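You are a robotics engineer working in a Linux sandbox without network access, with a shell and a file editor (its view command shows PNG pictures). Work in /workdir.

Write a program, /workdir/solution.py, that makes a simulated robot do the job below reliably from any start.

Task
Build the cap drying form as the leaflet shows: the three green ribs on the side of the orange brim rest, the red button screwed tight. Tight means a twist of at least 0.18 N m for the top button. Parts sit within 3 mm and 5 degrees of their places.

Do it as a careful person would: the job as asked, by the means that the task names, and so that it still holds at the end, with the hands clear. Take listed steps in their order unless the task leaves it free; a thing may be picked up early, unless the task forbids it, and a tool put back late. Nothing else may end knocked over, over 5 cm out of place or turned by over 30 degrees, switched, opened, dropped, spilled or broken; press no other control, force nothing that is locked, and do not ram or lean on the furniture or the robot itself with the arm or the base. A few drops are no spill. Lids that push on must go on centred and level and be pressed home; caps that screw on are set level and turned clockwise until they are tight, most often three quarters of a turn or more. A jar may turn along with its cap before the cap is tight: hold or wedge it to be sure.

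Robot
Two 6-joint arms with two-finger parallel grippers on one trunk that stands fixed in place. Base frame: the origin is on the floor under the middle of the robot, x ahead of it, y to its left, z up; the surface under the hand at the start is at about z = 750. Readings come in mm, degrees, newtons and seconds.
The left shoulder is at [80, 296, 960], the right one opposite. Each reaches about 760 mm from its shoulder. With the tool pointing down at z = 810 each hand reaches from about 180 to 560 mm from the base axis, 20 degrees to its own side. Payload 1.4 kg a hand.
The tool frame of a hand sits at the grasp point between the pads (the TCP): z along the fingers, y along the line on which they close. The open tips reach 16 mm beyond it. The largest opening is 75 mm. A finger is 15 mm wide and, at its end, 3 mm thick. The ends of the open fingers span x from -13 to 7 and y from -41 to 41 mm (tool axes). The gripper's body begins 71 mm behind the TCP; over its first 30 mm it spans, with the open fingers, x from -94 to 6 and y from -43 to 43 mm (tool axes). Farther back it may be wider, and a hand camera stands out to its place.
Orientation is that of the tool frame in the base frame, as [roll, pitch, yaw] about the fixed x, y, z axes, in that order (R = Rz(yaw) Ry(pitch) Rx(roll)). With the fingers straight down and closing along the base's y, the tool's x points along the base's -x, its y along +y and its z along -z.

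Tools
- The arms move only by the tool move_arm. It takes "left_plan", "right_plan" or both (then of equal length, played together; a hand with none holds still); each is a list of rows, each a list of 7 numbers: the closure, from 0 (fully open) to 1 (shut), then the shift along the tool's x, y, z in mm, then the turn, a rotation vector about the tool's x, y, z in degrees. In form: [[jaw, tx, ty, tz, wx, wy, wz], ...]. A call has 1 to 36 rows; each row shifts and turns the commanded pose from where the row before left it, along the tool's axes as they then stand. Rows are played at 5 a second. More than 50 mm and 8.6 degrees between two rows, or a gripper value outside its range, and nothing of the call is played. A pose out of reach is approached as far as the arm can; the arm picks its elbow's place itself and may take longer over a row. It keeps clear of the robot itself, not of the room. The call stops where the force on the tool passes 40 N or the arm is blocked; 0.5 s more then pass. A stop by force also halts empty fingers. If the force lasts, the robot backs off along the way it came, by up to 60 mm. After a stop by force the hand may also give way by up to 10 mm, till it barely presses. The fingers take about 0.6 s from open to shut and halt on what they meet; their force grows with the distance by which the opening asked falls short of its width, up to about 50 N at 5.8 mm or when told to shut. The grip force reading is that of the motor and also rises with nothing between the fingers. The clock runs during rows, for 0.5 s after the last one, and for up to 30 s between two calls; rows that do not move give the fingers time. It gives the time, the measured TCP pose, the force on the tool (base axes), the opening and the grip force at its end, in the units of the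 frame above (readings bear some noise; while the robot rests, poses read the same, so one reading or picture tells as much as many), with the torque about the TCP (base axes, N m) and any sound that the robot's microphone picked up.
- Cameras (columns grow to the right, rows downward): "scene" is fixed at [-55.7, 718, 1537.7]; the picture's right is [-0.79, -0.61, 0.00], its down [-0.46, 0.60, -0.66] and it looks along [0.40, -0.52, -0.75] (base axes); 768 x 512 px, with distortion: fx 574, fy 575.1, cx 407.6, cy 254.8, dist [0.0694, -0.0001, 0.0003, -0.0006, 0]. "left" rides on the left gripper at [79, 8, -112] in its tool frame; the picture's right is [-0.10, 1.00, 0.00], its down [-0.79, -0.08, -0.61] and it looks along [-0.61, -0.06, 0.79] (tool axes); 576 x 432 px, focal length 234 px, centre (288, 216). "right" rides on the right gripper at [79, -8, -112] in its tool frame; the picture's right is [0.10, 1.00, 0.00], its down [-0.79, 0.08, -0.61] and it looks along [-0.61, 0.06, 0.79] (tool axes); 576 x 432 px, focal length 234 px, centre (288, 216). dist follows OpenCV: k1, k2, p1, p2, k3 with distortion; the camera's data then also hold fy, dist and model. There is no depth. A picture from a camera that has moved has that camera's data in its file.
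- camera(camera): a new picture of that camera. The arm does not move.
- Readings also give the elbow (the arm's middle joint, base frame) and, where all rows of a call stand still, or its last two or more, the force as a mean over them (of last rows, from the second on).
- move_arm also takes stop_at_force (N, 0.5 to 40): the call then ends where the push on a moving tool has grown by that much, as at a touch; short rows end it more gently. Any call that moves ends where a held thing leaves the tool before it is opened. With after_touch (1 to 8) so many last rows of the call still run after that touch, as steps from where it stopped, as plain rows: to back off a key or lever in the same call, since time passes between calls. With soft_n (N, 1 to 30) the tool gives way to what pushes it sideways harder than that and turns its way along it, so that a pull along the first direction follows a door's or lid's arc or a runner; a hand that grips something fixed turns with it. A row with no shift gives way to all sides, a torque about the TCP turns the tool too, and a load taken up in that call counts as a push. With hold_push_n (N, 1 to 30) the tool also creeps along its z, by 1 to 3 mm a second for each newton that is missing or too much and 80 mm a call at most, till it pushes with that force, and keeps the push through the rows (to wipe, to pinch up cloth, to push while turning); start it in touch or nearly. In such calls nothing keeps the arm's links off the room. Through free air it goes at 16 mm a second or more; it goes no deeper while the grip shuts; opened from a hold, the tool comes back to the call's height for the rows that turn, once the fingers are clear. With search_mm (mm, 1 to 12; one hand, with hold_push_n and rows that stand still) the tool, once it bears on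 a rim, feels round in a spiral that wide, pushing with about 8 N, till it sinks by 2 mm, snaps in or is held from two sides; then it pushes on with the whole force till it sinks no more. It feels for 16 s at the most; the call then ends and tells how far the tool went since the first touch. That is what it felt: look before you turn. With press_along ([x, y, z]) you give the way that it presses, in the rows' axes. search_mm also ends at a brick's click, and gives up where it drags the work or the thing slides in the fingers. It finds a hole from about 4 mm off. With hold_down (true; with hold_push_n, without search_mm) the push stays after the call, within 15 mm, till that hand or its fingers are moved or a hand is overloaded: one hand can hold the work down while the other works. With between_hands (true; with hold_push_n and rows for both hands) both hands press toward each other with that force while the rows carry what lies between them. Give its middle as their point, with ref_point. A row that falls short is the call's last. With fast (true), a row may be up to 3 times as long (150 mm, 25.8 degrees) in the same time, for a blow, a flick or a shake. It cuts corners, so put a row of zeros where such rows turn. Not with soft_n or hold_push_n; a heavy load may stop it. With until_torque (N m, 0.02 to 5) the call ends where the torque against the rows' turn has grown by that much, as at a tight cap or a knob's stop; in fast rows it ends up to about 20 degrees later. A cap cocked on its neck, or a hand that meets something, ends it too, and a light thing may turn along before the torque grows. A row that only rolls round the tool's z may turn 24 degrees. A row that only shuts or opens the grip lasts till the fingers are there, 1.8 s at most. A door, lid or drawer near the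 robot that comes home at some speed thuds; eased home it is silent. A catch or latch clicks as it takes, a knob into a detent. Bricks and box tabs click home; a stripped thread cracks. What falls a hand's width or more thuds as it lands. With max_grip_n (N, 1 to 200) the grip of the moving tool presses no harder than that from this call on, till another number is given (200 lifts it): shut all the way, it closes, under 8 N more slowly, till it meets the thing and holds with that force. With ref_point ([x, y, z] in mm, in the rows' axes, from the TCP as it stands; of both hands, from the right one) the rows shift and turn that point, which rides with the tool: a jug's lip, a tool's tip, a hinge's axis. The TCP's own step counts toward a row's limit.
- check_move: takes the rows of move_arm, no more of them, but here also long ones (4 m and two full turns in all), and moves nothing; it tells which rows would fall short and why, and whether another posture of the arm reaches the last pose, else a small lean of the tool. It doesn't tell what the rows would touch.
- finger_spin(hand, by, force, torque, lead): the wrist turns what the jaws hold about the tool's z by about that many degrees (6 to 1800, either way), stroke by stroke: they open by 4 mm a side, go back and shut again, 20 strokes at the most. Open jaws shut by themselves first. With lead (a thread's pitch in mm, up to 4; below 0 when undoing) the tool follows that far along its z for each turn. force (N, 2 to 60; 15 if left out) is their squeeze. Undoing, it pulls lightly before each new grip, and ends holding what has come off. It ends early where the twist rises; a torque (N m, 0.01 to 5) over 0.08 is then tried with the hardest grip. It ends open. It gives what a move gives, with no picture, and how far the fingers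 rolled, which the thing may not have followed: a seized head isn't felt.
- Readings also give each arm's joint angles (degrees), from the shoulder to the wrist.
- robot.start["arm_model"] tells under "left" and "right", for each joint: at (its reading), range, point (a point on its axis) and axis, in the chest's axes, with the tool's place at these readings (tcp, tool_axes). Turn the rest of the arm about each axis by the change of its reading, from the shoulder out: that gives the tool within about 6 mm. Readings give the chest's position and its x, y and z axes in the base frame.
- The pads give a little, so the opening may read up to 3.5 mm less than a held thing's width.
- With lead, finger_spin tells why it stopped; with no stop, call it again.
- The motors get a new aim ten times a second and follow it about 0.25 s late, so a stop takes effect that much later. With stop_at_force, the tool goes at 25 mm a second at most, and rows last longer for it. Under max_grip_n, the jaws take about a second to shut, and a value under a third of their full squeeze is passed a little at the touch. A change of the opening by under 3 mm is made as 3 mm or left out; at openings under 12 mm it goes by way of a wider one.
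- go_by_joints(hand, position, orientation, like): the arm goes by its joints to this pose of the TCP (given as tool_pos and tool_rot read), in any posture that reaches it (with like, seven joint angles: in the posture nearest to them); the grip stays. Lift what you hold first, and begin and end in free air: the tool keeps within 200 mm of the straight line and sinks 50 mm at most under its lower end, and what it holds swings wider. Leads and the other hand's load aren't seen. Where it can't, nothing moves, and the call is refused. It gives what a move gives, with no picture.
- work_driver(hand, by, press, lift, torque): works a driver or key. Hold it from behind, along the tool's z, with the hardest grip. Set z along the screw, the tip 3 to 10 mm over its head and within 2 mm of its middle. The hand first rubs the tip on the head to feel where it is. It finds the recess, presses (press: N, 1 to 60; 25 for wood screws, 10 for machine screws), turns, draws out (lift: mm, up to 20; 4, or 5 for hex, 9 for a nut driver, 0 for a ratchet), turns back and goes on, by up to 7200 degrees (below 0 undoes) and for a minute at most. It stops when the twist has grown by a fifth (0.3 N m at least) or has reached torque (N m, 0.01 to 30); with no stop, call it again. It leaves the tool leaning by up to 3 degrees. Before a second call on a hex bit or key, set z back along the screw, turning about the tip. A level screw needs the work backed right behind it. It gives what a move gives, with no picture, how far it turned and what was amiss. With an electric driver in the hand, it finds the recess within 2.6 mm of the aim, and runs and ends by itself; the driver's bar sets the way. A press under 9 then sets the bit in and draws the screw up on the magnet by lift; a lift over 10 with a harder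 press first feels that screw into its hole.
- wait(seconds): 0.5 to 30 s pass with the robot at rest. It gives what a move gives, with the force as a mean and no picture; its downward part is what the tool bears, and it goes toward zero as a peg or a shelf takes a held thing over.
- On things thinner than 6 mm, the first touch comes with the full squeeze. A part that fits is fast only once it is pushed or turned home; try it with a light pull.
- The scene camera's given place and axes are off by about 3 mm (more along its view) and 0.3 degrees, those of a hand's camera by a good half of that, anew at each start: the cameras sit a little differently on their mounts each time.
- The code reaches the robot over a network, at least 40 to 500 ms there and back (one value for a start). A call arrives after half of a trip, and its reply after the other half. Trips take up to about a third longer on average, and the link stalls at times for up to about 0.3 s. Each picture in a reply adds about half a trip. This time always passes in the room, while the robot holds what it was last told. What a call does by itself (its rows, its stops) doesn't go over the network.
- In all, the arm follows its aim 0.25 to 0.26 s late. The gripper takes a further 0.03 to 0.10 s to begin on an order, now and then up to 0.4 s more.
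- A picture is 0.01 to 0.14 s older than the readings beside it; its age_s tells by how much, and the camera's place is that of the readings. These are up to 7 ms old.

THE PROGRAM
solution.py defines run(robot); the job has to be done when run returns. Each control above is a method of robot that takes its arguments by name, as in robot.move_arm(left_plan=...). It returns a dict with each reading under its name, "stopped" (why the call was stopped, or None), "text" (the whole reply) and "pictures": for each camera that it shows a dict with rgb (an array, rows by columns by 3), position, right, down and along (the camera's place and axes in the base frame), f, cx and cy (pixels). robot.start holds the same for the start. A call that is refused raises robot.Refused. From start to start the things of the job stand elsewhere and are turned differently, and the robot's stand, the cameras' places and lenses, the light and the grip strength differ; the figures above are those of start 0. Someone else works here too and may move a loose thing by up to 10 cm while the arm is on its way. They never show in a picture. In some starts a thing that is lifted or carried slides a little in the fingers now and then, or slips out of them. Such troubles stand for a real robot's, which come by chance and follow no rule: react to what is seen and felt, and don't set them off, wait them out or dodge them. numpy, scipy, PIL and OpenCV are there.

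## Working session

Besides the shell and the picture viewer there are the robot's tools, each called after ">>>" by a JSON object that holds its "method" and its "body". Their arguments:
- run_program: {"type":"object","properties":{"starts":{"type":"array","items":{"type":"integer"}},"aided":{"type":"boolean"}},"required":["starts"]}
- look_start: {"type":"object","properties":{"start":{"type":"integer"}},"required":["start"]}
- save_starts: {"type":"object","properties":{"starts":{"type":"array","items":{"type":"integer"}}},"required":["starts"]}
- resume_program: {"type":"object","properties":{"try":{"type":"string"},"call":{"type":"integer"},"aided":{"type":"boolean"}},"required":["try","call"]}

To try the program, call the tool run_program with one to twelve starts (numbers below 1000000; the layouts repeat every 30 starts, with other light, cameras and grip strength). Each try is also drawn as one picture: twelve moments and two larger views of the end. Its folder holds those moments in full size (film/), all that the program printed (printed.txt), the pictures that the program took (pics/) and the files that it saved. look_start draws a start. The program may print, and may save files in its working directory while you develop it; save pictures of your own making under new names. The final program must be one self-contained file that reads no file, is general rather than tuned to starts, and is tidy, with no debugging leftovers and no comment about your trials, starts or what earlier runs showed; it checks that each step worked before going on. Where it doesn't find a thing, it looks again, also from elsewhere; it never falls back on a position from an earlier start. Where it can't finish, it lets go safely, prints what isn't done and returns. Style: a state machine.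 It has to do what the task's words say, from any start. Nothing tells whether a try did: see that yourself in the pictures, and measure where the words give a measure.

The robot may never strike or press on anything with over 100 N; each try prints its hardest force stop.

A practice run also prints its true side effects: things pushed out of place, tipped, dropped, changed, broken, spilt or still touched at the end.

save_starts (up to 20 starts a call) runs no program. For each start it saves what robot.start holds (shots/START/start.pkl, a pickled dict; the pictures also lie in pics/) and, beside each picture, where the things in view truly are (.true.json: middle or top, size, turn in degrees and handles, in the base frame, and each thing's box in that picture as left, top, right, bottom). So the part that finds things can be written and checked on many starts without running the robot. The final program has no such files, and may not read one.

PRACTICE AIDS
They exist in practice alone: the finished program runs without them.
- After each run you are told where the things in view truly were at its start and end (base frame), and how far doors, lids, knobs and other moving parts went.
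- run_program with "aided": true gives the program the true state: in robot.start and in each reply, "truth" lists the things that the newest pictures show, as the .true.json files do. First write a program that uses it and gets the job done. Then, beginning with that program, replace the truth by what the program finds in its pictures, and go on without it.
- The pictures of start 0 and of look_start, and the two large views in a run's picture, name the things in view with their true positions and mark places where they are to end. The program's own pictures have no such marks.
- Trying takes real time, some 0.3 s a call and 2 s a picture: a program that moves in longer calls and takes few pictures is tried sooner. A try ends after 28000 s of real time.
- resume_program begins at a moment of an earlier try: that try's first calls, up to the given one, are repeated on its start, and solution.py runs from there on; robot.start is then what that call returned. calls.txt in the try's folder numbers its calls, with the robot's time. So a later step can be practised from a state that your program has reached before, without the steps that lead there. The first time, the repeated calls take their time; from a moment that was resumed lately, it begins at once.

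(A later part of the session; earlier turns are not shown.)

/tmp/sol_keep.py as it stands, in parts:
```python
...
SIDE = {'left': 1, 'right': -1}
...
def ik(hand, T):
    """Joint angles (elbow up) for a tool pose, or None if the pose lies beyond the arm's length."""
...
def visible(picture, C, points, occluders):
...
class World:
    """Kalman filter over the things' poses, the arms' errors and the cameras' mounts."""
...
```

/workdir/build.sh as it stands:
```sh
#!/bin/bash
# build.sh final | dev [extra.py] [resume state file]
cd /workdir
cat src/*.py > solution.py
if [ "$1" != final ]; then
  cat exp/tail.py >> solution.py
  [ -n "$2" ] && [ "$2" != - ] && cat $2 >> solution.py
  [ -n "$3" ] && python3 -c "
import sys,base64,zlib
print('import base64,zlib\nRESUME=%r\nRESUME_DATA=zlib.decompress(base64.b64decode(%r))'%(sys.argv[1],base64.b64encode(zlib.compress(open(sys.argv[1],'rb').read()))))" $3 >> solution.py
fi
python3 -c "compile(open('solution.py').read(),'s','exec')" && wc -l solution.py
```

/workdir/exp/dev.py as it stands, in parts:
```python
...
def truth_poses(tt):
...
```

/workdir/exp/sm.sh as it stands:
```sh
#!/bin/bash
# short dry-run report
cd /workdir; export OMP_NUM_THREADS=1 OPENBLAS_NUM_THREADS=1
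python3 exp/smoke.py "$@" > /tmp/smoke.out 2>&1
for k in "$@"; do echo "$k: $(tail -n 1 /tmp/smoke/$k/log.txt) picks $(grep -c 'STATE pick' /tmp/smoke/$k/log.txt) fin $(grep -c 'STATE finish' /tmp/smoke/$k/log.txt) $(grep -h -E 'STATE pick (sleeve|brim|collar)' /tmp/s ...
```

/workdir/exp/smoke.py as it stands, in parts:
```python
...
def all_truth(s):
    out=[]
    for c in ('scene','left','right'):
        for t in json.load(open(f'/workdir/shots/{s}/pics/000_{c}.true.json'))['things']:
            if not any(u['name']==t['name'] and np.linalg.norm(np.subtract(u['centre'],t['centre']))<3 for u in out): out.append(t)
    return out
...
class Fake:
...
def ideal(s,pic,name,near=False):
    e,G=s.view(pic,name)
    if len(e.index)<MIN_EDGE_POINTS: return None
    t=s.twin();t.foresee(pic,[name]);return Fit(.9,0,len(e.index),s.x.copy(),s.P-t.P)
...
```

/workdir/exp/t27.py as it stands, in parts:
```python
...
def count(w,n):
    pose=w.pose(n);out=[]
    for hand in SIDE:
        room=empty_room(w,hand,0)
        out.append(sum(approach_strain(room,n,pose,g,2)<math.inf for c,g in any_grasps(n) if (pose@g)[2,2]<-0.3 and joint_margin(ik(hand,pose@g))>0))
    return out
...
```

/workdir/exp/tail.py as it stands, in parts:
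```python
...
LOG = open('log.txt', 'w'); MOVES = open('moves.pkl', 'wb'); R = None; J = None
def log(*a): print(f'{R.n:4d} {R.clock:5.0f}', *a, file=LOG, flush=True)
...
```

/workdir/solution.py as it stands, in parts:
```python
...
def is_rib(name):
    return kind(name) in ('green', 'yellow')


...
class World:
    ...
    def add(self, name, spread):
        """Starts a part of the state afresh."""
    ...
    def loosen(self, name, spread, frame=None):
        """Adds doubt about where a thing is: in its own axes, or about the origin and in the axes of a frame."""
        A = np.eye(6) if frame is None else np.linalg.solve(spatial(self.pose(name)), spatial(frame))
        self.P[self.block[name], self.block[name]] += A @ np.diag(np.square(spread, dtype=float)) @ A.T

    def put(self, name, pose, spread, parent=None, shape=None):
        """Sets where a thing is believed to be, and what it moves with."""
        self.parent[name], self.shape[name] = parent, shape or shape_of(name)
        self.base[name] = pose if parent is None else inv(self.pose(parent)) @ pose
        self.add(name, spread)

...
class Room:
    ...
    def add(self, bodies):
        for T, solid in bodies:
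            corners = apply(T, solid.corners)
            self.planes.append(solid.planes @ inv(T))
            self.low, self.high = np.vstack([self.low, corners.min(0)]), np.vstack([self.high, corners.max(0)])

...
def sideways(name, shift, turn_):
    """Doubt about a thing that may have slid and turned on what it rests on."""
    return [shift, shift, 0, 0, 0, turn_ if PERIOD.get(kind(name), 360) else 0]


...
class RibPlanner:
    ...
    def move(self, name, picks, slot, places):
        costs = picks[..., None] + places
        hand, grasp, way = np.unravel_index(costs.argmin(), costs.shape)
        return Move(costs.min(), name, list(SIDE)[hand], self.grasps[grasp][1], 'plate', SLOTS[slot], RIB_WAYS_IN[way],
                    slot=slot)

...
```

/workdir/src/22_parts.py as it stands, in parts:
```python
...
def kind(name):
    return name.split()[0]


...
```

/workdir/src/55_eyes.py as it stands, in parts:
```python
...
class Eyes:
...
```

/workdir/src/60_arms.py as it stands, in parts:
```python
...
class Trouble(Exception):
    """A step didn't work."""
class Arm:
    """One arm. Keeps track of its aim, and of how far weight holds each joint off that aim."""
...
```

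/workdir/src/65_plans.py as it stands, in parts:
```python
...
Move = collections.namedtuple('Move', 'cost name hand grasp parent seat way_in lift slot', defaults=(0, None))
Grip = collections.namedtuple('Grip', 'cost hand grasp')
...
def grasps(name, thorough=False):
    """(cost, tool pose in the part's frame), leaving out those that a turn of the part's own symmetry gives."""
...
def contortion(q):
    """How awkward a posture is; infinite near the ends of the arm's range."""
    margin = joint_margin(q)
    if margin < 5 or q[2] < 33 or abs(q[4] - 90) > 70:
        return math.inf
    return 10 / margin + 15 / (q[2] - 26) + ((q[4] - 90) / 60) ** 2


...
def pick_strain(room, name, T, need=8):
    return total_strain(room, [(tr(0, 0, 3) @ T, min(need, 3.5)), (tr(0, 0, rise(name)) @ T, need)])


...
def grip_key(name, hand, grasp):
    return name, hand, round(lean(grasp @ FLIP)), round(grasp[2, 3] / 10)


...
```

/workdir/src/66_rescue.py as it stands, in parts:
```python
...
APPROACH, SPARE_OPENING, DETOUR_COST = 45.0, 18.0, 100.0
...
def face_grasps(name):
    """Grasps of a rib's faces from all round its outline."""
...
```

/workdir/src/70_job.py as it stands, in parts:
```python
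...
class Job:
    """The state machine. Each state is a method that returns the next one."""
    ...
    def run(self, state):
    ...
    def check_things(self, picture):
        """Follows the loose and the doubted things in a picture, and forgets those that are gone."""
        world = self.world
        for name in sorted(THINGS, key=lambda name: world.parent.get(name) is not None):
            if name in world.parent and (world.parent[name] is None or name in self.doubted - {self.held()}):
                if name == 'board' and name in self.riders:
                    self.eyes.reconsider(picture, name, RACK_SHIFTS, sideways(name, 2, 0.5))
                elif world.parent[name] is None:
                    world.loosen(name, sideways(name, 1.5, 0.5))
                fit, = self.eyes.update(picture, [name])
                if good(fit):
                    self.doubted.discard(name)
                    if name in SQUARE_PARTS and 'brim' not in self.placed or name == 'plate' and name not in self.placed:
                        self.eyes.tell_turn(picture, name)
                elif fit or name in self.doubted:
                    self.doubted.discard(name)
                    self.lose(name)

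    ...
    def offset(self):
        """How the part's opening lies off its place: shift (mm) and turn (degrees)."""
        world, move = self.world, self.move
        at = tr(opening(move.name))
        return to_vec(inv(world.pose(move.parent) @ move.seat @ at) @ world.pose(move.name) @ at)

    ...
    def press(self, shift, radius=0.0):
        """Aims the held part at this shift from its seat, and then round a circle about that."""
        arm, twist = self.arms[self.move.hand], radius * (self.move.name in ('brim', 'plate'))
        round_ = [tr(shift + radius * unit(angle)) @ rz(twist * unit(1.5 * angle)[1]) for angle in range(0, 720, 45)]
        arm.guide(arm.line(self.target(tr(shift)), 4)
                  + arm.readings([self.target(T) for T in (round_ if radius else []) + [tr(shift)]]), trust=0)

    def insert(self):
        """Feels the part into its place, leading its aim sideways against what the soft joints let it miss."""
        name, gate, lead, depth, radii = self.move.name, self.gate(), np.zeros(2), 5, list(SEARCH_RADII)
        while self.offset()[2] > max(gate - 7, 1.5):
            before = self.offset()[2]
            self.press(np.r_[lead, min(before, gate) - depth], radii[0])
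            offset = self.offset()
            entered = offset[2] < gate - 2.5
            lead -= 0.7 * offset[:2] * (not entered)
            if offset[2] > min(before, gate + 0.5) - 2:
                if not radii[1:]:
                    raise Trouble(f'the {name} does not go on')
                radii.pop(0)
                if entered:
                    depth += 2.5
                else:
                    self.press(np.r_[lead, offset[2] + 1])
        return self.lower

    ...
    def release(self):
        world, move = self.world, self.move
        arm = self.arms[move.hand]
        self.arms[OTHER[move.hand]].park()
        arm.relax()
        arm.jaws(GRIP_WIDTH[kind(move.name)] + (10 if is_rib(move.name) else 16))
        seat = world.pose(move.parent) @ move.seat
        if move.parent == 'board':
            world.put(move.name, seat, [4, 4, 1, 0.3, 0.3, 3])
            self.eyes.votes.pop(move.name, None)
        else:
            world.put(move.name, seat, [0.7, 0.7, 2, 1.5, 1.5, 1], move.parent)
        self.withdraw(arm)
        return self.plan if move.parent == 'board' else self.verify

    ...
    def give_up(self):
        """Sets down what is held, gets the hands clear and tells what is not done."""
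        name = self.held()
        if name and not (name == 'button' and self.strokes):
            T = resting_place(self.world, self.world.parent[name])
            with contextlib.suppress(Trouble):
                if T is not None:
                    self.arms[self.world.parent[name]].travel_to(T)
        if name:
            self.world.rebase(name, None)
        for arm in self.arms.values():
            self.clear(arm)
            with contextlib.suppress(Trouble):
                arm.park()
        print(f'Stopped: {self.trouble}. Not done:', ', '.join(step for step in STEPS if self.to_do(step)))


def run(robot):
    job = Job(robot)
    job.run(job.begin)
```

```bash
cd /workdir; export OMP_NUM_THREADS=1 OPENBLAS_NUM_THREADS=1; mkdir -p old/src_025; cp src/*.py old/src_025/
cat > /tmp/p4.py <<'EOF'
def sub(path, old, new):
    s = open(path).read(); assert s.count(old) == 1, (path, old, s.count(old)); open(path, 'w').write(s.replace(old, new))
J = 'src/70_job.py'
sub(J, '''        """Feels the part into its place, leading its aim sideways against what the soft joints let it miss."""''',
 '''        """Feels the part into its place, leading its aim sideways against what the soft joints let it miss.
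        Where it stalls it is eased off and tried again, more firmly if it seems to have entered."""''')
sub(J, """            entered = offset[2] < gate - 2.5
            lead -= 0.7 * offset[:2] * (not entered)
""", """            lead -= 0.7 * offset[:2]
""")
sub(J, """                if entered:
                    depth += 2.5
                else:
                    self.press(np.r_[lead, offset[2] + 1])
""", """                depth += 1.5 * (offset[2] < gate - 2.5 and np.hypot(*offset[:2]) < 2.4)
                self.press(np.r_[lead, offset[2] + 1])
""")
sub(J, """            world.put(move.name, seat, [0.7, 0.7, 2, 1.5, 1.5, 1], move.parent)
""", """            side, turn_ = (0.3, 0.3) if is_rib(move.name) else (0.7, 1)
            world.put(move.name, seat, [0.7, side, 2, 1.5, 1.5, turn_], move.parent)
""")
sub(J, """                elif world.parent[name] is None:
                    world.loosen(name, sideways(name, 1.5, 0.5))
""", """                else:
                    world.loosen(name, sideways(name, 1.5, 0.5))
""")
EOF
python3 /tmp/p4.py; ./build.sh dev; exp/sm.sh 5 6 8 9; ./build.sh final; python3 -m pyflakes solution.py 2>&1 | head; awk 'length>130' solution.py | wc -l; grep -n -i -E "debug|trial|start [0-9]|run [0-9]|open\(|pickle|truth|print\(" solution.py; grep -n "#" solution.py | grep -v -- "-----" | cut -c1-170
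```

```text
2884 solution.py
5:  563  1522 END picks 18 fin 1 sleeve:67  
6:  532  1492 END picks 15 fin 1 brim:66  
8:  511  1373 END picks 16 fin 1 brim:66  
9:  595  1633 END picks 18 fin 1 sleeve:67  
2766 solution.py
python3.13: No module named pyflakes
7
1534:def wide_open(name):
1609:        room = empty_room(world, hand, wide_open(name))
1664:    rooms = {hand: empty_room(world, hand, wide_open(name), [name]) for hand in SIDE}
1693:        self.open_rooms = {hand: empty_room(world, hand, wide_open(name)) for hand in SIDE}
2390:        arm.jaws(wide_open(name))
2745:        print('The form is built.')
2761:        print(f'Stopped: {self.trouble}. Not done:', ', '.join(step for step in STEPS if self.to_do(step)))
306:# Lowest tone, highest tone and softness of each paint, relative to the table's colour; and how far (pixels)
307:# its outline seems to lie outside the true one.
328:# Height of each stacked part's underside over the table.
593:# An arm's errors: six joint offsets, the wrist's sag, a shift of its base and the slack in its first gear.
906:# Room that belongs to the leaflet, the cap box and the cleaning things, in the rib board's frame.
1361:STIFFNESS = np.array([80., 80, 80, 10, 10, 10])  # of the joints, N m a radian
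1362:PLAY = np.array([0.33, 0.6, 0.45, 0.55, 0.48, 0.36])  # how far friction holds a joint off its aim, degrees
1424:                step = np.r_[step[:3].round(1), step[3:].round(2)]  # as finely as the robot takes them
1518:# Places for setting a part down, in the rib board's frame: on the table on either side of it, on it, and on the plate board.
1524:# grasp: the tool in the part's frame; seat: the part's place on its parent; way_in: where it is brought to first,
1525:# from the seat; lift: how far over the seat it has to be let go; slot: a rib's slot.
1746:FOOT_PULL, FOOT_DRAG = 11.0, 4.0  # newtons: upward, so that the foot slides without tipping, and along the way
1781:# Lines along which the jaws can close on a rib's edges: middle (x, z), slant and length.
1954:OVERLOOKS = [((66, 56, 76, 46), (0, 25, -25)), ((76, 86, 96), (0, 25, -25, 60, -60))]  # camera's dips and turns
1958:TIGHT_PEAK, TIGHT_MEAN = 0.35, 0.28  # N m: the twist asked for, plus what joint friction adds to one reading or to many
1986:        # Things to be found: where to look first, which are in doubt, where lost ones were last and which seats
1987:        # they may be in, and what rides on them.
```

```bash
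cd /workdir; sed -n 75,160p src/10_math.py; cat src/25_robot_body.py src/67_views.py; python3 - <<'EOF'
import re,ast
s=open('/workdir/solution.py').read();t=ast.parse(s)
names=set()
for n in ast.walk(t):
    if isinstance(n,(ast.FunctionDef,ast.ClassDef)): names.add(n.name)
for n in t.body:
    if isinstance(n,ast.Assign):
        for x in ast.walk(n.targets[0]):
            if isinstance(x,ast.Name): names.add(x.id)
print('unused:',[n for n in names if len(re.findall(r'\b'+n+r'\b',s))<2 and not n.startswith('__')])
print('triple blank:',[s[:m.start()].count('\n') for m in re.finditer(r'\n\n\n\n',s)])
EOF
```

```text
def lean(T):
    return math.degrees(math.acos(min(1.0, T[2, 2])))


def unit(deg):
    return np.array([math.cos(math.radians(deg)), math.sin(math.radians(deg)), 0])


def tool(position, azimuth, tilt):
    """Tool pose with level jaws; the fingers point down, tilted forward towards the azimuth."""
    return tr(position) @ rz(azimuth) @ ry(-tilt) @ FLIP


def arm_base(hand):
    return np.array([60., 300 * SIDE[hand], 960])


def bearing(hand, point):
    return heading(np.asarray(point)[:2] - arm_base(hand)[:2])


def chain(hand, q):
    """Frames of the six joints (each turns about its JOINT_AXES axis) and of the tool."""
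    s = SIDE[hand]
    frames = [tr(arm_base(hand)) @ rz(-s * q[0])]
    for link in (tr(20, 0, 0) @ ry(q[1]), tr(0, 0, 264) @ ry(q[2] - 90), tr(245, 0, 60) @ ry(q[3] - 90),
                 tr(0, 0, -74) @ rx(s * (q[4] - 90)), rz(s * q[5]), tr(-44, 0, -166.3) @ FLIP):
        frames.append(frames[-1] @ link)
    return frames


def joint_axes(hand, frames):
    s = SIDE[hand]
    return np.array([sign * F[:3, k] for F, k, sign in zip(frames, (2, 1, 1, 1, 0, 2), (-s, 1, 1, 1, s, s))])


def jacobian(hand, frames):
    """The tool's shift (mm) and turn (degrees), in base axes, for a degree of each joint."""
    axes = joint_axes(hand, frames)
    return np.c_[np.cross(np.radians(axes), [frames[6][:3, 3] - F[:3, 3] for F in frames[:6]]), axes].T


def fk(hand, q):
    return chain(hand, q)[-1]


def ik(hand, T):
    """Joint angles (elbow up) for a tool pose, or None if the pose lies beyond the arm's length."""
    s = SIDE[hand]
    wrist = T[:3, 3] - 166.3 * T[:3, 2] - 44 * T[:3, 0] - arm_base(hand)
    azimuth = heading(wrist)
    M = rz(-azimuth) @ T @ FLIP
    pitch = math.atan2(M[0, 2], M[2, 2])
    r = math.hypot(wrist[0], wrist[1]) - 20 + 74 * math.sin(pitch)
    z = wrist[2] + 74 * math.cos(pitch)
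    c = (r * r + z * z - 264 ** 2 - FOREARM ** 2) / (2 * 264 * FOREARM)
    if abs(c) > 1:
        return None
    bend = math.acos(c)
    shoulder = math.degrees(math.atan2(r, z) - math.atan2(FOREARM * math.sin(bend), 264 + FOREARM * c))
    elbow = math.degrees(bend) + FOREARM_BEND
    swing = math.degrees(math.asin(np.clip(-M[1, 2], -1, 1)))
    return np.array([-s * azimuth, shoulder, elbow, math.degrees(pitch) - shoulder - elbow + 180,
                     90 + s * swing, s * math.degrees(math.atan2(M[1, 0], M[1, 1]))])


def joint_margin(q):
    return -99.0 if q is None else float(min((q - JOINT_LO).min(), (JOINT_HI - q).min()))


def read_pose(reply, hand):
    T = tr(reply[hand + '_tool_pos'])
    T[:3, :3] = Rotation.from_euler('xyz', reply[hand + '_tool_rot'], degrees=True).as_matrix()
    return T


def read_joints(reply, hand):
    """The joint readings, made finer with the help of the tool's pose."""
    q = np.array(reply[hand + '_joint angles'])[[0, 1, 3, 4, 5, 6]]
    frames, T = chain(hand, q), read_pose(reply, hand)
    weight = 1 / np.array([0.07, 0.07, 0.07, 0.04, 0.04, 0.04])
    J = jacobian(hand, frames) * weight[:, None]
    miss = np.r_[T[:3, 3] - frames[6][:3, 3], to_vec(T @ inv(frames[6]))[3:]] * weight
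    return q + np.linalg.solve(J.T @ J + np.eye(6) / 0.035 ** 2, J.T @ miss)


def finger_solids(side):
    tip = [[7, 0, 16], [-5, 0, 16], [7, 3, 16], [-5, 3, 16], [-44, 0, -35], [-44, 0, -68], [8, 0, -68],
           [-44, 15, -35], [-44, 22, -68], [8, 24, -68], [8, 24, -58]]
    heel = [[x, y, z] for x, z in ((-44, -35), (-44, -68), (-96, -56), (-96, -68)) for y in (0, 15 if z > -40 else 21)]
    return [Solid(np.array(corners) * [1., side, 1]) for corners in (tip, heel)]


FINGERS = {side: finger_solids(side) for side in (1, -1)}
PALM = [Solid(box(-96, 8, -46, 46, -90, -61)), Solid(rod(31, -200, -90, 12) + [-44, 0, 0]),
        Solid(box(-96, -70, -18, 18, -120, -90))]
CAMERA = [Solid(apply(tr(88, 0, -124) @ ry(-37.6), box(-15, 15, -15, 15, -15, 15))),
          Solid(box(-16, 85, -6, 6, -132, -118))]
LINKS = [(1, Solid(box(-32, 32, -36, 36, -30, 290))),
         (2, Solid(np.vstack([box(-40, 50, -40, 40, -30, 90), box(200, 280, -32, 32, 25, 95)]))),
         (3, Solid(box(-35, 85, -32, 32, -105, 25)))]
SHELF = Solid(box(-80, 163, -425, 425, 812, 862))
BASE_RADIUS, BASE_HEIGHT = 68.0, 110.0


def hand_solids(hand, width):
    """(place in the tool's frame, solid) of the fingers, the palm and the camera."""
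    return ([(tr(0, side * width / 2, 0), solid) for side in FINGERS for solid in FINGERS[side]]
            + [(np.eye(4), solid) for solid in PALM] + [(tr(0, 8 * SIDE[hand], 0), solid) for solid in CAMERA])


# ---------------------------------------------------------------- choosing viewpoints

CAMERA_DIP = 52.4


def viewing(world, hand, point, azimuth, depression, distance, off_axis):
    """The tool pose from which the hand's camera sees a point, so far off its axis away from the fingers."""
    T = tool([0, 0, 0], azimuth, CAMERA_DIP - depression + off_axis)
    eye = np.asarray(point) - apply(rz(azimuth) @ ry(depression), [distance, 0, 0])
    return tr(eye - apply(T, world.mount[hand][:3, 3])) @ T


def viewpoints(room, point, distances, depressions, turns_, off_axes):
    """Joint readings in free room from which the hand's camera faces the point."""
    world, hand = room.world, room.hand
    for distance, depression, turn_, off_axis in itertools.product(distances, depressions, turns_, off_axes):
        T = viewing(world, hand, point, bearing(hand, point) + turn_, depression, distance, off_axis)
        if T[0, 3] > 200 and (T @ world.mount[hand])[0, 3] > 170 and joint_margin(ik(hand, T)) > 0:
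            q = world.reading_for(hand, T)
            if joint_margin(q) > 4 and q[2] > 32 and room.gap(q, TRAVEL_GAP) >= TRAVEL_GAP:
                yield q


def best_viewpoints(world, lens, point, names, doubt):
    """Viewpoints for the camera that took the picture lens, in the order of how little doubt they would leave."""
    rated = []
    for q in viewpoints(Room(world, lens.name), point, (190, 250, 330), (0, 15, 35, 55), range(-60, 61, 20), (18, 30)):
        twin = world.twin()
        twin.turn_joints(lens.name, q)
        twin.foresee(lens, names)
        rated.append((doubt(twin) * (1 + np.abs(q - world.joints[lens.name]).max() / 600), q))
    return [q for _, q in sorted(rated, key=lambda entry: entry[0])]


def fresh_viewpoints(world, lenses, points, views):
    """(hand, joint readings) in the order of how many of the points show from there, on a side not yet viewed."""
    centre, rated = points.mean(0), []
    for hand, lens in lenses.items():
        twin = world.twin()
        twin.turn_joints(OTHER[hand], PARKED[OTHER[hand]])
        for q in viewpoints(Room(twin, hand), centre, (250, 320, 400), (40, 55, 70, 85), range(-60, 61, 30), (22,)):
            twin.turn_joints(hand, q)
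            C = twin.camera(lens)[0]
            shown = visible(lens, C, points, twin.occluders()) & lens.inside(lens.project(apply(inv(C), points)))
            sight = C[:3, 3] - centre
            apart = min([0.6] + [np.linalg.norm(normalised(sight) - normalised(view.camera[:3, 3] - centre)) for view in views])
            rated.append((shown.mean() ** 2 * apart / np.linalg.norm(sight), hand, q))
    return [(hand, q) for _, hand, q in sorted(rated, key=lambda entry: -entry[0])]
unused: []
triple blank: [1281]
```

```bash
cd /workdir; awk 'length>130 {print FILENAME":"FNR": "$0}' src/*.py; cat exp/smoke.py; tail -c 200 src/55_eyes.py | cat -A | tail -n 4; head -n 3 src/57_fallen.py | cat -A | cut -c1-60
```

```text
src/57_fallen.py:16:         alone = visible(picture, self.camera, points, [(*body[:3], 2.5) for body in bodies if kind(body[0]) in (kind(name), 'leaflet')])
src/65_plans.py:195:             return np.array([[math.inf] * (len(self.grasps) - 1) + [0 if hand == world.parent[name] else math.inf] for hand in SIDE])
src/65_plans.py:197:         return np.array([[cost + pick_strain(self.open_rooms[hand], self.name, T @ grasp) + 4 * self.failed[grip_key(name, hand, grasp)]
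src/66_rescue.py:67:         return ([Grip(cost + more, hand, grasp) for hand, row in zip(SIDE, costs) for (cost, grasp), more in zip(grasps(name), row)
src/66_rescue.py:69:                 + [Grip(DETOUR_COST + grasp[2, 3], hand, grasp) for hand in SIDE for _, grasp in face_grasps(name) if grasp[2, 3] < 22])
src/66_rescue.py:96:         options += sorted((Move(cost + more + 2 * contortion(ik(hand, pose @ grip.grasp)), name, hand, grip.grasp, None, pose, None)
src/66_rescue.py:119:         for grip in sorted((grip for grip in found if grip.hand == hand and grip.cost < math.inf), key=lambda grip: grip.cost)[:6]:
# kinematic dry run of solution.py (dev build) with ideal eyes
import sys,os,json,pickle,time
src=open('/workdir/solution.py').read()
exec(compile(src.replace("open('log.txt', 'w')","None").replace("open('moves.pkl', 'wb')","open('/dev/null','wb')"),'solution.py','exec'))
exec(open('/workdir/exp/dev.py').read())
np.set_printoptions(formatter={'float':lambda x:'%.1f'%x},linewidth=300)
def all_truth(s):
    out=[]
    for c in ('scene','left','right'):
        for t in json.load(open(f'/workdir/shots/{s}/pics/000_{c}.true.json'))['things']:
            if not any(u['name']==t['name'] and np.linalg.norm(np.subtract(u['centre'],t['centre']))<3 for u in out): out.append(t)
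    return out
def who():
    f,o=sys._getframe(),[]
    while f: o.append(f.f_code.co_name);f=f.f_back
    return '<'.join(n for n in o if n in STATES+['slide','press','hover'])
def who2():
    f=sys._getframe()
    while f and f.f_code.co_name not in STATES: f=f.f_back
    return f.f_code.co_name
class Fake:
    class Refused(Exception): pass
    def __init__(s,k):
        s.start=pickle.load(open(f'/workdir/shots/{k}/start.pkl','rb'));s.q={h:read_joints(s.start,h) for h in SIDE};s.T={h:fk(h,s.q[h]) for h in SIDE};s.w={h:75. for h in SIDE};s.t=0;s.tw=0
    def reply(s):
        r=dict(clock=s.t,stopped=None,text='')
        for h in SIDE:
            T=fk(h,s.q[h]);r.update({h+'_tool_pos':T[:3,3].tolist(),h+'_tool_rot':Rotation.from_matrix(T[:3,:3]).as_euler('xyz',degrees=True).tolist(),h+'_joint angles':np.insert(s.q[h],2,0).tolist(),h+'_force':[0.,0,0],h+'_torque':[0.,0,0],h+'_gripper_width':s.w[h],h+'_finger_force':0.})
        return r
    def go(s,h):
        a=ik(h,s.T[h]);assert joint_margin(a)>-.5,('reach',a);s.q[h]=a
    def move_arm(s,left_plan=None,right_plan=None,**o):
        for h,p in(('left',left_plan),('right',right_plan)):
            for row in p or []:
                assert np.linalg.norm(row[1:4])<=50 and np.linalg.norm(row[4:])<=8.6 and 0<=row[0]<=1,row
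                s.T[h]=s.T[h]@from_vec(np.array(row[1:]))
                if not(who2()=='start_thread' and 'slide' in who()): s.go(h)
                s.w[h]=75*(1-row[0]) if row[0]<1 else GRIP_WIDTH[kind(J.move.name)]-.5;s.t+=.2
        s.t+=.8;r=s.reply()
        if J.move and J.move.name=='button' and J.strokes and J.offset()[2]<.3: r['left_torque']=r['right_torque']=[0,0,.5]
        return r
    def go_by_joints(s,hand,position,orientation):
        s.T[hand]=tr(position);s.T[hand][:3,:3]=Rotation.from_euler('xyz',orientation,degrees=True).as_matrix();s.go(hand);return s.reply()
    def camera(s,camera): s.t+=.4;return dict(pictures={camera:s.start['pictures'][camera]},text='')
    def wait(s,seconds): s.t+=seconds;return s.reply()
def ideal(s,pic,name,near=False):
    e,G=s.view(pic,name)
    if len(e.index)<MIN_EDGE_POINTS: return None
    t=s.twin();t.foresee(pic,[name]);return Fit(.9,0,len(e.index),s.x.copy(),s.P-t.P)
World.fit=ideal
def isearch(s,pic,name,rests,spread,shape=None):
    w=s.world
    if name not in TP: TP[name]=TP['rib board'] if name=='board' else tr(next(t['centre'] for t in all_truth(K) if NAMES.get(t['name'])==name))@tr(0,0,-6)@rx(25)
    if TP[name][2,3]<752 and name=='collar': TP[name]=tr(TP[name][0,3],TP[name][1,3],764)@ry(25)@tr(0,0,-7.7)
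    w.put(name,TP[name],np.array(spread)*.3,shape=shape);f=w.fit(pic,name)
    if f is None or f.count<20: w.forget(name);return None
    w.accept(f);return f
Eyes.search=isearch
Eyes.tell_turn=lambda *a: False
Eyes.reconsider=lambda *a: None
def overlay(*a): pass
def one(k):
    global TP,LOG,K;K=k
    d=f'/tmp/smoke/{k}';os.makedirs(d,exist_ok=True);os.chdir(d);LOG=open('log.txt','w');TP=truth_poses(all_truth(k));print(k,end=': ');run(Fake(k));sys.stdout.flush()
def upd(s,pic,names):
    fits=_update(s,pic,names);log(f"see {pic.name[0]} {who()}",' '.join(f"{n}:{f.count}" if f else n+':-' for n,f in zip(names,fits)),f"doubt {J.misfit(s.world):.2f}" if rel() else '');return fits
Eyes.update=upd
if __name__=='__main__':
    from multiprocessing import Pool
    with Pool(2,maxtasksperchild=1) as p: p.map(one,[int(a) for a in sys.argv[1:]] or range(30),1)
        world.accept(fit)$
        self.votes.pop(name, None)$
        return fit$
$
$
$
# ----------------------------------------------------------
```

```bash
cd /workdir; export OMP_NUM_THREADS=1 OPENBLAS_NUM_THREADS=1
cat > /tmp/p5.py <<'EOF'
def sub(path, old, new):
    s = open(path).read(); assert s.count(old) == 1, (path, old, s.count(old)); open(path, 'w').write(s.replace(old, new))
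s = open('src/55_eyes.py').read(); open('src/55_eyes.py', 'w').write(s.rstrip('\n') + '\n\n')
sub('src/57_fallen.py', "        alone = visible(picture, self.camera, points, [(*body[:3], 2.5) for body in bodies if kind(body[0]) in (kind(name), 'leaflet')])\n",
"        alike = [(*body[:3], 2.5) for body in bodies if kind(body[0]) in (kind(name), 'leaflet')]\n        alone = visible(picture, self.camera, points, alike)\n")
sub('src/65_plans.py', "            return np.array([[math.inf] * (len(self.grasps) - 1) + [0 if hand == world.parent[name] else math.inf] for hand in SIDE])\n",
"            return np.array([[math.inf] * (len(self.grasps) - 1) + [0 if hand == world.parent[name] else math.inf]\n                             for hand in SIDE])\n")
sub('src/65_plans.py', """        return np.array([[cost + pick_strain(self.open_rooms[hand], self.name, T @ grasp) + 4 * self.failed[grip_key(name, hand, grasp)]
                          for cost, grasp in self.grasps] for hand in SIDE])
""", """        return np.array([[cost + pick_strain(self.open_rooms[hand], self.name, T @ grasp)
                          + 4 * self.failed[grip_key(name, hand, grasp)] for cost, grasp in self.grasps] for hand in SIDE])
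""")
sub('src/66_rescue.py', """        return ([Grip(cost + more, hand, grasp) for hand, row in zip(SIDE, costs) for (cost, grasp), more in zip(grasps(name), row)
                 if more < math.inf]
                + [Grip(DETOUR_COST + grasp[2, 3], hand, grasp) for hand in SIDE for _, grasp in face_grasps(name) if grasp[2, 3] < 22])
""", """        direct = [Grip(cost + more, hand, grasp) for hand, row in zip(SIDE, costs)
                  for (cost, grasp), more in zip(grasps(name), row) if more < math.inf]
        return direct + [Grip(DETOUR_COST + grasp[2, 3], hand, grasp) for hand in SIDE
                         for _, grasp in face_grasps(name) if grasp[2, 3] < 22]
""")
sub('src/66_rescue.py', """        options += sorted((Move(cost + more + 2 * contortion(ik(hand, pose @ grip.grasp)), name, hand, grip.grasp, None, pose, None)
                           for more, pose in offers), key=lambda move: move.cost)[:6]
""", """        options += sorted((Move(cost + more + 2 * contortion(ik(hand, pose @ grip.grasp)), name, hand, grip.grasp,
                                None, pose, None) for more, pose in offers), key=lambda move: move.cost)[:6]
""")
sub('src/66_rescue.py', """        for grip in sorted((grip for grip in found if grip.hand == hand and grip.cost < math.inf), key=lambda grip: grip.cost)[:6]:
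""", """        own = [grip for grip in found if grip.hand == hand and grip.cost < math.inf]
        for grip in sorted(own, key=lambda grip: grip.cost)[:6]:
""")
sub('src/70_job.py', "        if name and not (name == 'button' and self.strokes):\n", "        if name and 'board' in self.world.parent and not (name == 'button' and self.strokes):\n")
EOF
python3 /tmp/p5.py; ./build.sh dev
cat > exp/fuzz.py <<'EOF'
# dry run with random faults: looks only for crashes and endless loops
import sys
_s=open('/workdir/exp/smoke.py').read();exec(_s[:_s.index("if __name__")])
import random
RND=random.Random();BAD={}
_follow=Arm.follow
def follow(s,aims):
    if RND.random()<P[0]: _follow(s,list(aims)[:RND.randrange(1,6)]);raise Trouble('fuzz stop')
    return _follow(s,aims)
Arm.follow=follow
def ffit(s,pic,name,near=False):
    f=ideal(s,pic,name,near)
    if RND.random()<P[1] and name not in BAD: BAD[name]=R.n+RND.choice([1,3,8,15,30])
    if name in BAD and R.n>BAD[name]: del BAD[name]
    return f._replace(score=.1) if f and name in BAD else f
World.fit=ffit
_is=Eyes.search
def fsearch(s,pic,name,rests,spread,shape=None):
    if name in BAD and R.n<=BAD[name]: return None
    if name=='foot' and 'foot' in J.strayed and J.strayed['foot'] is not None and LAST.get('foot') is not None: TP['foot']=LAST['foot']
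    return _is(s,pic,name,rests,spread,shape)
Eyes.search=fsearch
LAST={};_lose=Job.lose
def lose(s,name): LAST[name]=s.world.pose(name);log('LOSE',name);return _lose(s,name)
Job.lose=lose
Eyes.tell_end=lambda *a: False
_ma=Fake.move_arm
def ma(s,**o):
    assert R.n<3000,'endless'
    r=_ma(s,**o)
    if RND.random()<P[2]:
        for h in SIDE:
            if o.get(h+'_plan') and o[h+'_plan'][0][0]==1: r[h+'_gripper_width']=0.
    return r
Fake.move_arm=ma
def fone(seed):
    global TP,LOG,K,P;K=seed%30;RND.seed(seed);P=np.array([.012,.008,.012])*RND.choice([1,1,2,4])
    d=f'/tmp/fuzz/{seed}';os.makedirs(d,exist_ok=True);os.chdir(d);LOG=open('log.txt','w');TP=truth_poses(all_truth(K));sys.stdout=open('out.txt','w');run(Fake(K));sys.stdout.flush()
    os.system('rm -rf st w')
if __name__=='__main__':
    from multiprocessing import Pool
    with Pool(2,maxtasksperchild=1) as p: p.map(fone,range(int(sys.argv[1]),int(sys.argv[2])),1)
EOF
rm -rf /tmp/fuzz; timeout 560 python3 exp/fuzz.py 0 16; for d in /tmp/fuzz/*; do echo "$(basename $d): troubles $(grep -c TROUBLE $d/log.txt) loses $(grep -c LOSE $d/log.txt) $(tail -n 2 $d/out.txt | tr '\n' ' ' | cut -c1-170)"; done
```

```text
2888 solution.py
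0: troubles 37 loses 17 The form is built. end at call 1051 clock 3014.3999999996145 cpu 106 
1: troubles 10 loses 0 The form is built. end at call 725 clock 2090.0000000002146 cpu 86 
10: troubles 10 loses 1 The form is built. end at call 681 clock 1956.2000000002308 cpu 72 
11: troubles 31 loses 19 The form is built. end at call 991 clock 2894.599999999706 cpu 128 
12: troubles 13 loses 4 The form is built. end at call 602 clock 1692.8000000001823 cpu 62 
13: troubles 7 loses 9 
14: troubles 2 loses 0 
2: troubles 9 loses 2 EXC KeyError('button') end at call 688 clock 1898.6000000002189 cpu 74 
3: troubles 4 loses 2 The form is built. end at call 600 clock 1667.600000000177 cpu 62 
4: troubles 4 loses 3 The form is built. end at call 590 clock 1605.400000000165 cpu 60 
5: troubles 25 loses 4 The form is built. end at call 903 clock 2467.1999999999807 cpu 88 
6: troubles 7 loses 1 The form is built. end at call 619 clock 1765.000000000196 cpu 60 
7: troubles 16 loses 11 The form is built. end at call 953 clock 2672.199999999843 cpu 144 
8: troubles 2 loses 0 The form is built. end at call 540 clock 1468.4000000001417 cpu 55 
9: troubles 9 loses 18 Stopped: fuzz stop. Not done: sleeve, brim, collar, plate, green, yellow, disc, button end at call 255 clock 696.8000000000144 cpu 22 
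```

```bash
cd /workdir; grep -B22 -A22 Traceback /tmp/fuzz/2/log.txt | cut -c1-170; echo; grep -E "TROUBLE|LOSE|STATE (give|take_post|pick)" /tmp/fuzz/9/log.txt | cut -c1-90 | tr '\n' ';'; echo; grep -E "TROUBLE|LOSE|STATE" /tmp/fuzz/13/log.txt | tail -n 12 | cut -c1-120
```

```text
 682  1873 see l hover<align foot:55 button:23 doubt 1.81
 682  1873 === STATE set_button button right tilt48 lift0 slotNone cost3.8 cpu74
 683  1877 r press<set_button n12 tcp[412.  78. 993.] lag[ 0.00241133  0.00308187 -0.01190248  0.00948908  0.00068197 -0.00032395] F[0. 0. 0.] w27.1 rel[ 1.89280033e-02 -
  6.71526321e-04 -2.12357644e-03] 
 683  1877 === STATE start_thread button right tilt48 lift0 slotNone cost3.8 cpu74
 684  1885 l start_thread n35 tcp[ 249.  429. 1048.] lag[ 0.00774565 -0.00852611 -0.0060066   0.00926145  0.00891475  0.00349081] F[0. 0. 0.] w15.899999999999997 rel[ 1.8
  6.71526321e-04 -2.12357644e-03] 
 685  1892 r start_thread n28 tcp[408.  81. 982.] lag[-6.98479372e-05 -4.49194917e-03  2.00476848e-02 -1.37498211e-02
 -2.06884791e-03 -2.54313977e-03] F[0. 0. 0.] w27.1 rel[ -2.33242834  -3.57868005  -5.49865134  -2.05191386  -0.24649846
 -53.68051901] 
 686  1895 r slide<start_thread n11 tcp[408.  81. 982.] lag[ 2.30391010e-12  9.71332663e-01 -3.62779866e+00  2.65646608e+00
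 -2.00077676e-11  2.78595072e-12] F[0. 0. 0.] w27.1 rel[ -2.33242822  -3.57868006  -5.49865134  -2.05191386  -0.24649846
 -53.68051902] 
 687  1898 r slide<start_thread n11 tcp[408.  81. 982.] lag[ 1.32934818e-08  1.72252584e-08 -3.10684372e-08  9.79134623e-08
 -2.00077676e-11  2.80016158e-12] F[0. 0. 0.] w27.1 rel[ -2.33242816  -3.57868006  -5.49865134  -2.05191386  -0.24649846
 -53.68051903] 
 687  1898 === STATE regrip button right tilt48 lift0 slotNone cost3.8 cpu74
 688  1899 r regrip n1 tcp[405.  81. 978.] lag[-0.00277752  0.00422497 -0.00378292 -0.00910374 -0.00355903 -0.0054015 ] F[0. 0. 0.] w0.0 rel[ -4.32121509  -5.15073151  -9
 -53.05326977] 
 688  1899 TROUBLE fuzz stop
 688  1899 === STATE recover button right tilt48 lift0 slotNone cost3.8 cpu74
 688  1899 LOSE button
 688  1899 Traceback (most recent call last):
  File "solution.py", line 2884, in run
  File "solution.py", line 1998, in run
  File "solution.py", line 2871, in g
  File "solution.py", line 2741, in recover
  File "solution.py", line 2722, in clear
  File "solution.py", line 1506, in jaws
  File "solution.py", line 2805, in send
  File "solution.py", line 1429, in send
  File "solution.py", line 2781, in g
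  File "/workdir/exp/fuzz.py", line 30, in ma
    r=_ma(s,**o)
  File "<string>", line 40, in move_arm
  File "solution.py", line 2333, in offset
  File "solution.py", line 754, in pose
KeyError: 'button'

 688  1899 END

  12    27 LOSE button;  17    42 LOSE board;  19    50 TROUBLE fuzz stop;  25    62 LOSE foot;  27    68 LOSE brim;  33    90 LOSE disc;  35    94 LOSE button;  53   139 LOSE button;  60   153 TROUBLE fuzz stop;  66   164 LOSE brim;  72   185 LOSE foot;  87   228 TROUBLE fuzz stop; 103   271 LOSE disc; 105   276 LOSE foot; 109   288 LOSE sleeve; 117   304 LOSE plate; 120   315 LOSE brim; 141   389 LOSE button; 152   417 LOSE sleeve; 154   421 TROUBLE not found: sleeve; 159   431 TROUBLE fuzz stop; 163   439 LOSE collar; 169   450 LOSE board; 181   484 === STATE take_post  cpu15; 201   536 TROUBLE fuzz stop; 205   552 === STATE pick sleeve right tilt48 lift67 slotNone cost15.3 cpu17; 225   598 TROUBLE fuzz stop; 234   630 TROUBLE the foot is not where it was; 250   676 TROUBLE fuzz stop; 250   676 === STATE give_up sleeve right tilt48 lift67 slotNone cost8.0 cpu22;
 371  1009 === STATE lower green 1 left tilt10 lift0 slot1 cost7.3 cpu43
 372  1012 === STATE release green 1 left tilt10 lift0 slot1 cost7.3 cpu43
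 375  1020 === STATE verify green 1 left tilt10 lift0 slot1 cost7.3 cpu43
 376  1020 === STATE plan green 1 left tilt10 lift0 slot1 cost7.3 cpu43
 376  1020 === STATE pick yellow 5 right tilt40 lift0 slot7 cost10.4 cpu44
 387  1053 === STATE carry yellow 5 right tilt40 lift0 slot7 cost10.4 cpu44
 389  1061 === STATE align yellow 5 right tilt40 lift0 slot7 cost10.4 cpu44
 397  1075 === STATE insert yellow 5 right tilt40 lift0 slot7 cost10.4 cpu45
 399  1082 === STATE lower yellow 5 right tilt40 lift0 slot7 cost10.4 cpu45
 400  1085 === STATE release yellow 5 right tilt40 lift0 slot7 cost10.4 cpu45
 405  1102 === STATE verify yellow 5 right tilt40 lift0 slot7 cost10.4 cpu45
 406  1102 === STATE plan yellow 5 right tilt40 lift0 slot7 cost10.4 cpu45
```

```bash
cd /workdir; export OMP_NUM_THREADS=1 OPENBLAS_NUM_THREADS=1; pkill -f fuzz.py; sed -i "s/if J.move and J.move.name=='button' and J.strokes and J.offset/if J.move and J.move.name=='button' and {'button','foot'}<=set(J.world.parent) and J.strokes and J.offset/" exp/smoke.py; rm -rf /tmp/fuzz; timeout 1700 python3 exp/fuzz.py 13 53; for d in /tmp/fuzz/*; do echo "$(basename $d): troubles $(grep -c TROUBLE $d/log.txt) loses $(grep -c LOSE $d/log.txt) $(tail -n 2 $d/out.txt | tr '\n' ' ' | sed 's/end at call.*//' | cut -c1-150)"; done
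```

```text
Still running in the background as job /tmp/bash_jobs.1000/ea75e90fb173 (pid 13291).
```

```bash
cat /tmp/bash_jobs.1000/ea75e90fb173/stdout; tail -n 5 /tmp/bash_jobs.1000/ea75e90fb173/stderr; for f in $(grep -l Traceback /tmp/fuzz/*/log.txt); do echo "== $f"; grep -E "STATE|LOSE|TROUBLE" $f | tail -n 4 | cut -c1-110; grep -A40 Traceback $f | grep -v "^ *$" | tail -n 8 | cut -c1-120; done
```

```text
13: troubles 13 loses 11 The form is built. 
14: troubles 9 loses 3 The form is built. 
15: troubles 10 loses 4 The form is built. 
16: troubles 21 loses 5 The form is built. 
17: troubles 22 loses 20 Stopped: the yellow 3 is not where it was. Not done: yellow, disc, button 
18: troubles 6 loses 5 The form is built. 
19: troubles 5 loses 1 The form is built. 
20: troubles 5 loses 0 The form is built. 
21: troubles 2 loses 1 The form is built. 
22: troubles 6 loses 0 The form is built. 
23: troubles 31 loses 10 Stopped: not found: yellow 4. Not done: yellow, disc, button 
24: troubles 43 loses 16 The form is built. 
25: troubles 9 loses 1 Stopped: fuzz stop. Not done: sleeve, brim, collar, plate, green, yellow, disc, button 
26: troubles 4 loses 0 The form is built. 
27: troubles 30 loses 10 Stopped: not found: yellow 4. Not done: yellow, disc, button 
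28: troubles 8 loses 1 The form is built. 
29: troubles 6 loses 1 The form is built. 
30: troubles 5 loses 5 The form is built. 
31: troubles 6 loses 2 The form is built. 
32: troubles 6 loses 5 The form is built. 
33: troubles 12 loses 1 The form is built. 
34: troubles 8 loses 1 The form is built. 
35: troubles 17 loses 8 The form is built. 
36: troubles 14 loses 4 The form is built. 
37: troubles 5 loses 3 The form is built. 
38: troubles 9 loses 7 Stopped: fuzz stop. Not done: sleeve, brim, collar, plate, green, yellow, disc, button 
39: troubles 8 loses 0 The form is built. 
40: troubles 16 loses 25 Stopped: fuzz stop. Not done: collar, plate, green, yellow, disc, button 
41: troubles 9 loses 4 Stopped: fuzz stop. Not done: sleeve, brim, collar, plate, green, yellow, disc, button 
42: troubles 4 loses 3 The form is built. 
43: troubles 7 loses 4 The form is built. 
44: troubles 11 loses 9 Stopped: fuzz stop. Not done: brim, collar, plate, green, yellow, disc, button 
45: troubles 16 loses 6 Stopped: the green 1 is not where it was. Not done: green, yellow, disc, button 
46: troubles 7 loses 5 The form is built. 
47: troubles 6 loses 3 The form is built. 
48: troubles 12 loses 5 The form is built. 
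49: troubles 7 loses 2 The form is built. 
50: troubles 18 loses 4 Stopped: fuzz stop. Not done: green, yellow, disc, button 
51: troubles 10 loses 3 The form is built. 
52: troubles 5 loses 1 The form is built. 
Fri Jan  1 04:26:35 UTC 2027
```

```bash
cd /workdir; for k in 25 38 41 44 50; do echo "$k: $(grep -E "TROUBLE" /tmp/fuzz/$k/log.txt | tail -n 9 | awk '{$2="";$3="";print}' | tr '\n' ';')"; done; cat /tmp/fuzz/*/log.txt | grep TROUBLE | cut -c20-80 | sed -E 's/(green|yellow) [0-9]/rib/; s/(sleeve|brim|collar|plate|disc|button|foot|rib)/X/' | sort | uniq -c | sort -rn; ./build.sh final; md5sum solution.py; cp solution.py old/final_a.py; awk 'length>130' solution.py | wc -l; tail -n 25 solution.py
```

```text
25: 5   fuzz stop;6   fuzz stop;17   fuzz stop;55   fuzz stop;76   fuzz stop;96   fuzz stop;111   the foot is not where it was;123   the foot is not where it was;150   fuzz stop;
38: 19   fuzz stop;30   fuzz stop;62   the foot is not where it was;81   the foot is not where it was;95   fuzz stop;98   fuzz stop;99   fuzz stop;100   fuzz stop;110   fuzz stop;
41: 16   fuzz stop;30   fuzz stop;44   fuzz stop;74   the sleeve is not where it was;109   fuzz stop;156   fuzz stop;183   fuzz stop;201   fuzz stop;209   fuzz stop;
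44: 97   the foot is not where it was;127   the brim is not where it was;132   fuzz stop;147   fuzz stop;160   fuzz stop;170   fuzz stop;181   fuzz stop;235   fuzz stop;248   fuzz stop;
50: 333   fuzz stop;392   fuzz stop;398   fuzz stop;404   the foot is not where it was;412   fuzz stop;444   the foot is not where it was;455   the foot is not where it was;466   the foot is not where it was;473   fuzz stop;
    274 fuzz stop
    126 the X is not where it was
     26 not found: X
     22 the X has slipped
2770 solution.py
a094b612116eaac90837c42c326c40ae  solution.py
0
    def finish(self):
        for arm in self.arms.values():
            arm.park()
        print('The form is built.')

    def give_up(self):
        """Sets down what is held, gets the hands clear and tells what is not done."""
        name = self.held()
        if name and 'board' in self.world.parent and not (name == 'button' and self.strokes):
            T = resting_place(self.world, self.world.parent[name])
            with contextlib.suppress(Trouble):
                if T is not None:
                    self.arms[self.world.parent[name]].travel_to(T)
        if name:
            self.world.rebase(name, None)
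        for arm in self.arms.values():
            self.clear(arm)
            with contextlib.suppress(Trouble):
                arm.park()
        print(f'Stopped: {self.trouble}. Not done:', ', '.join(step for step in STEPS if self.to_do(step)))


def run(robot):
    job = Job(robot)
    job.run(job.begin)
```

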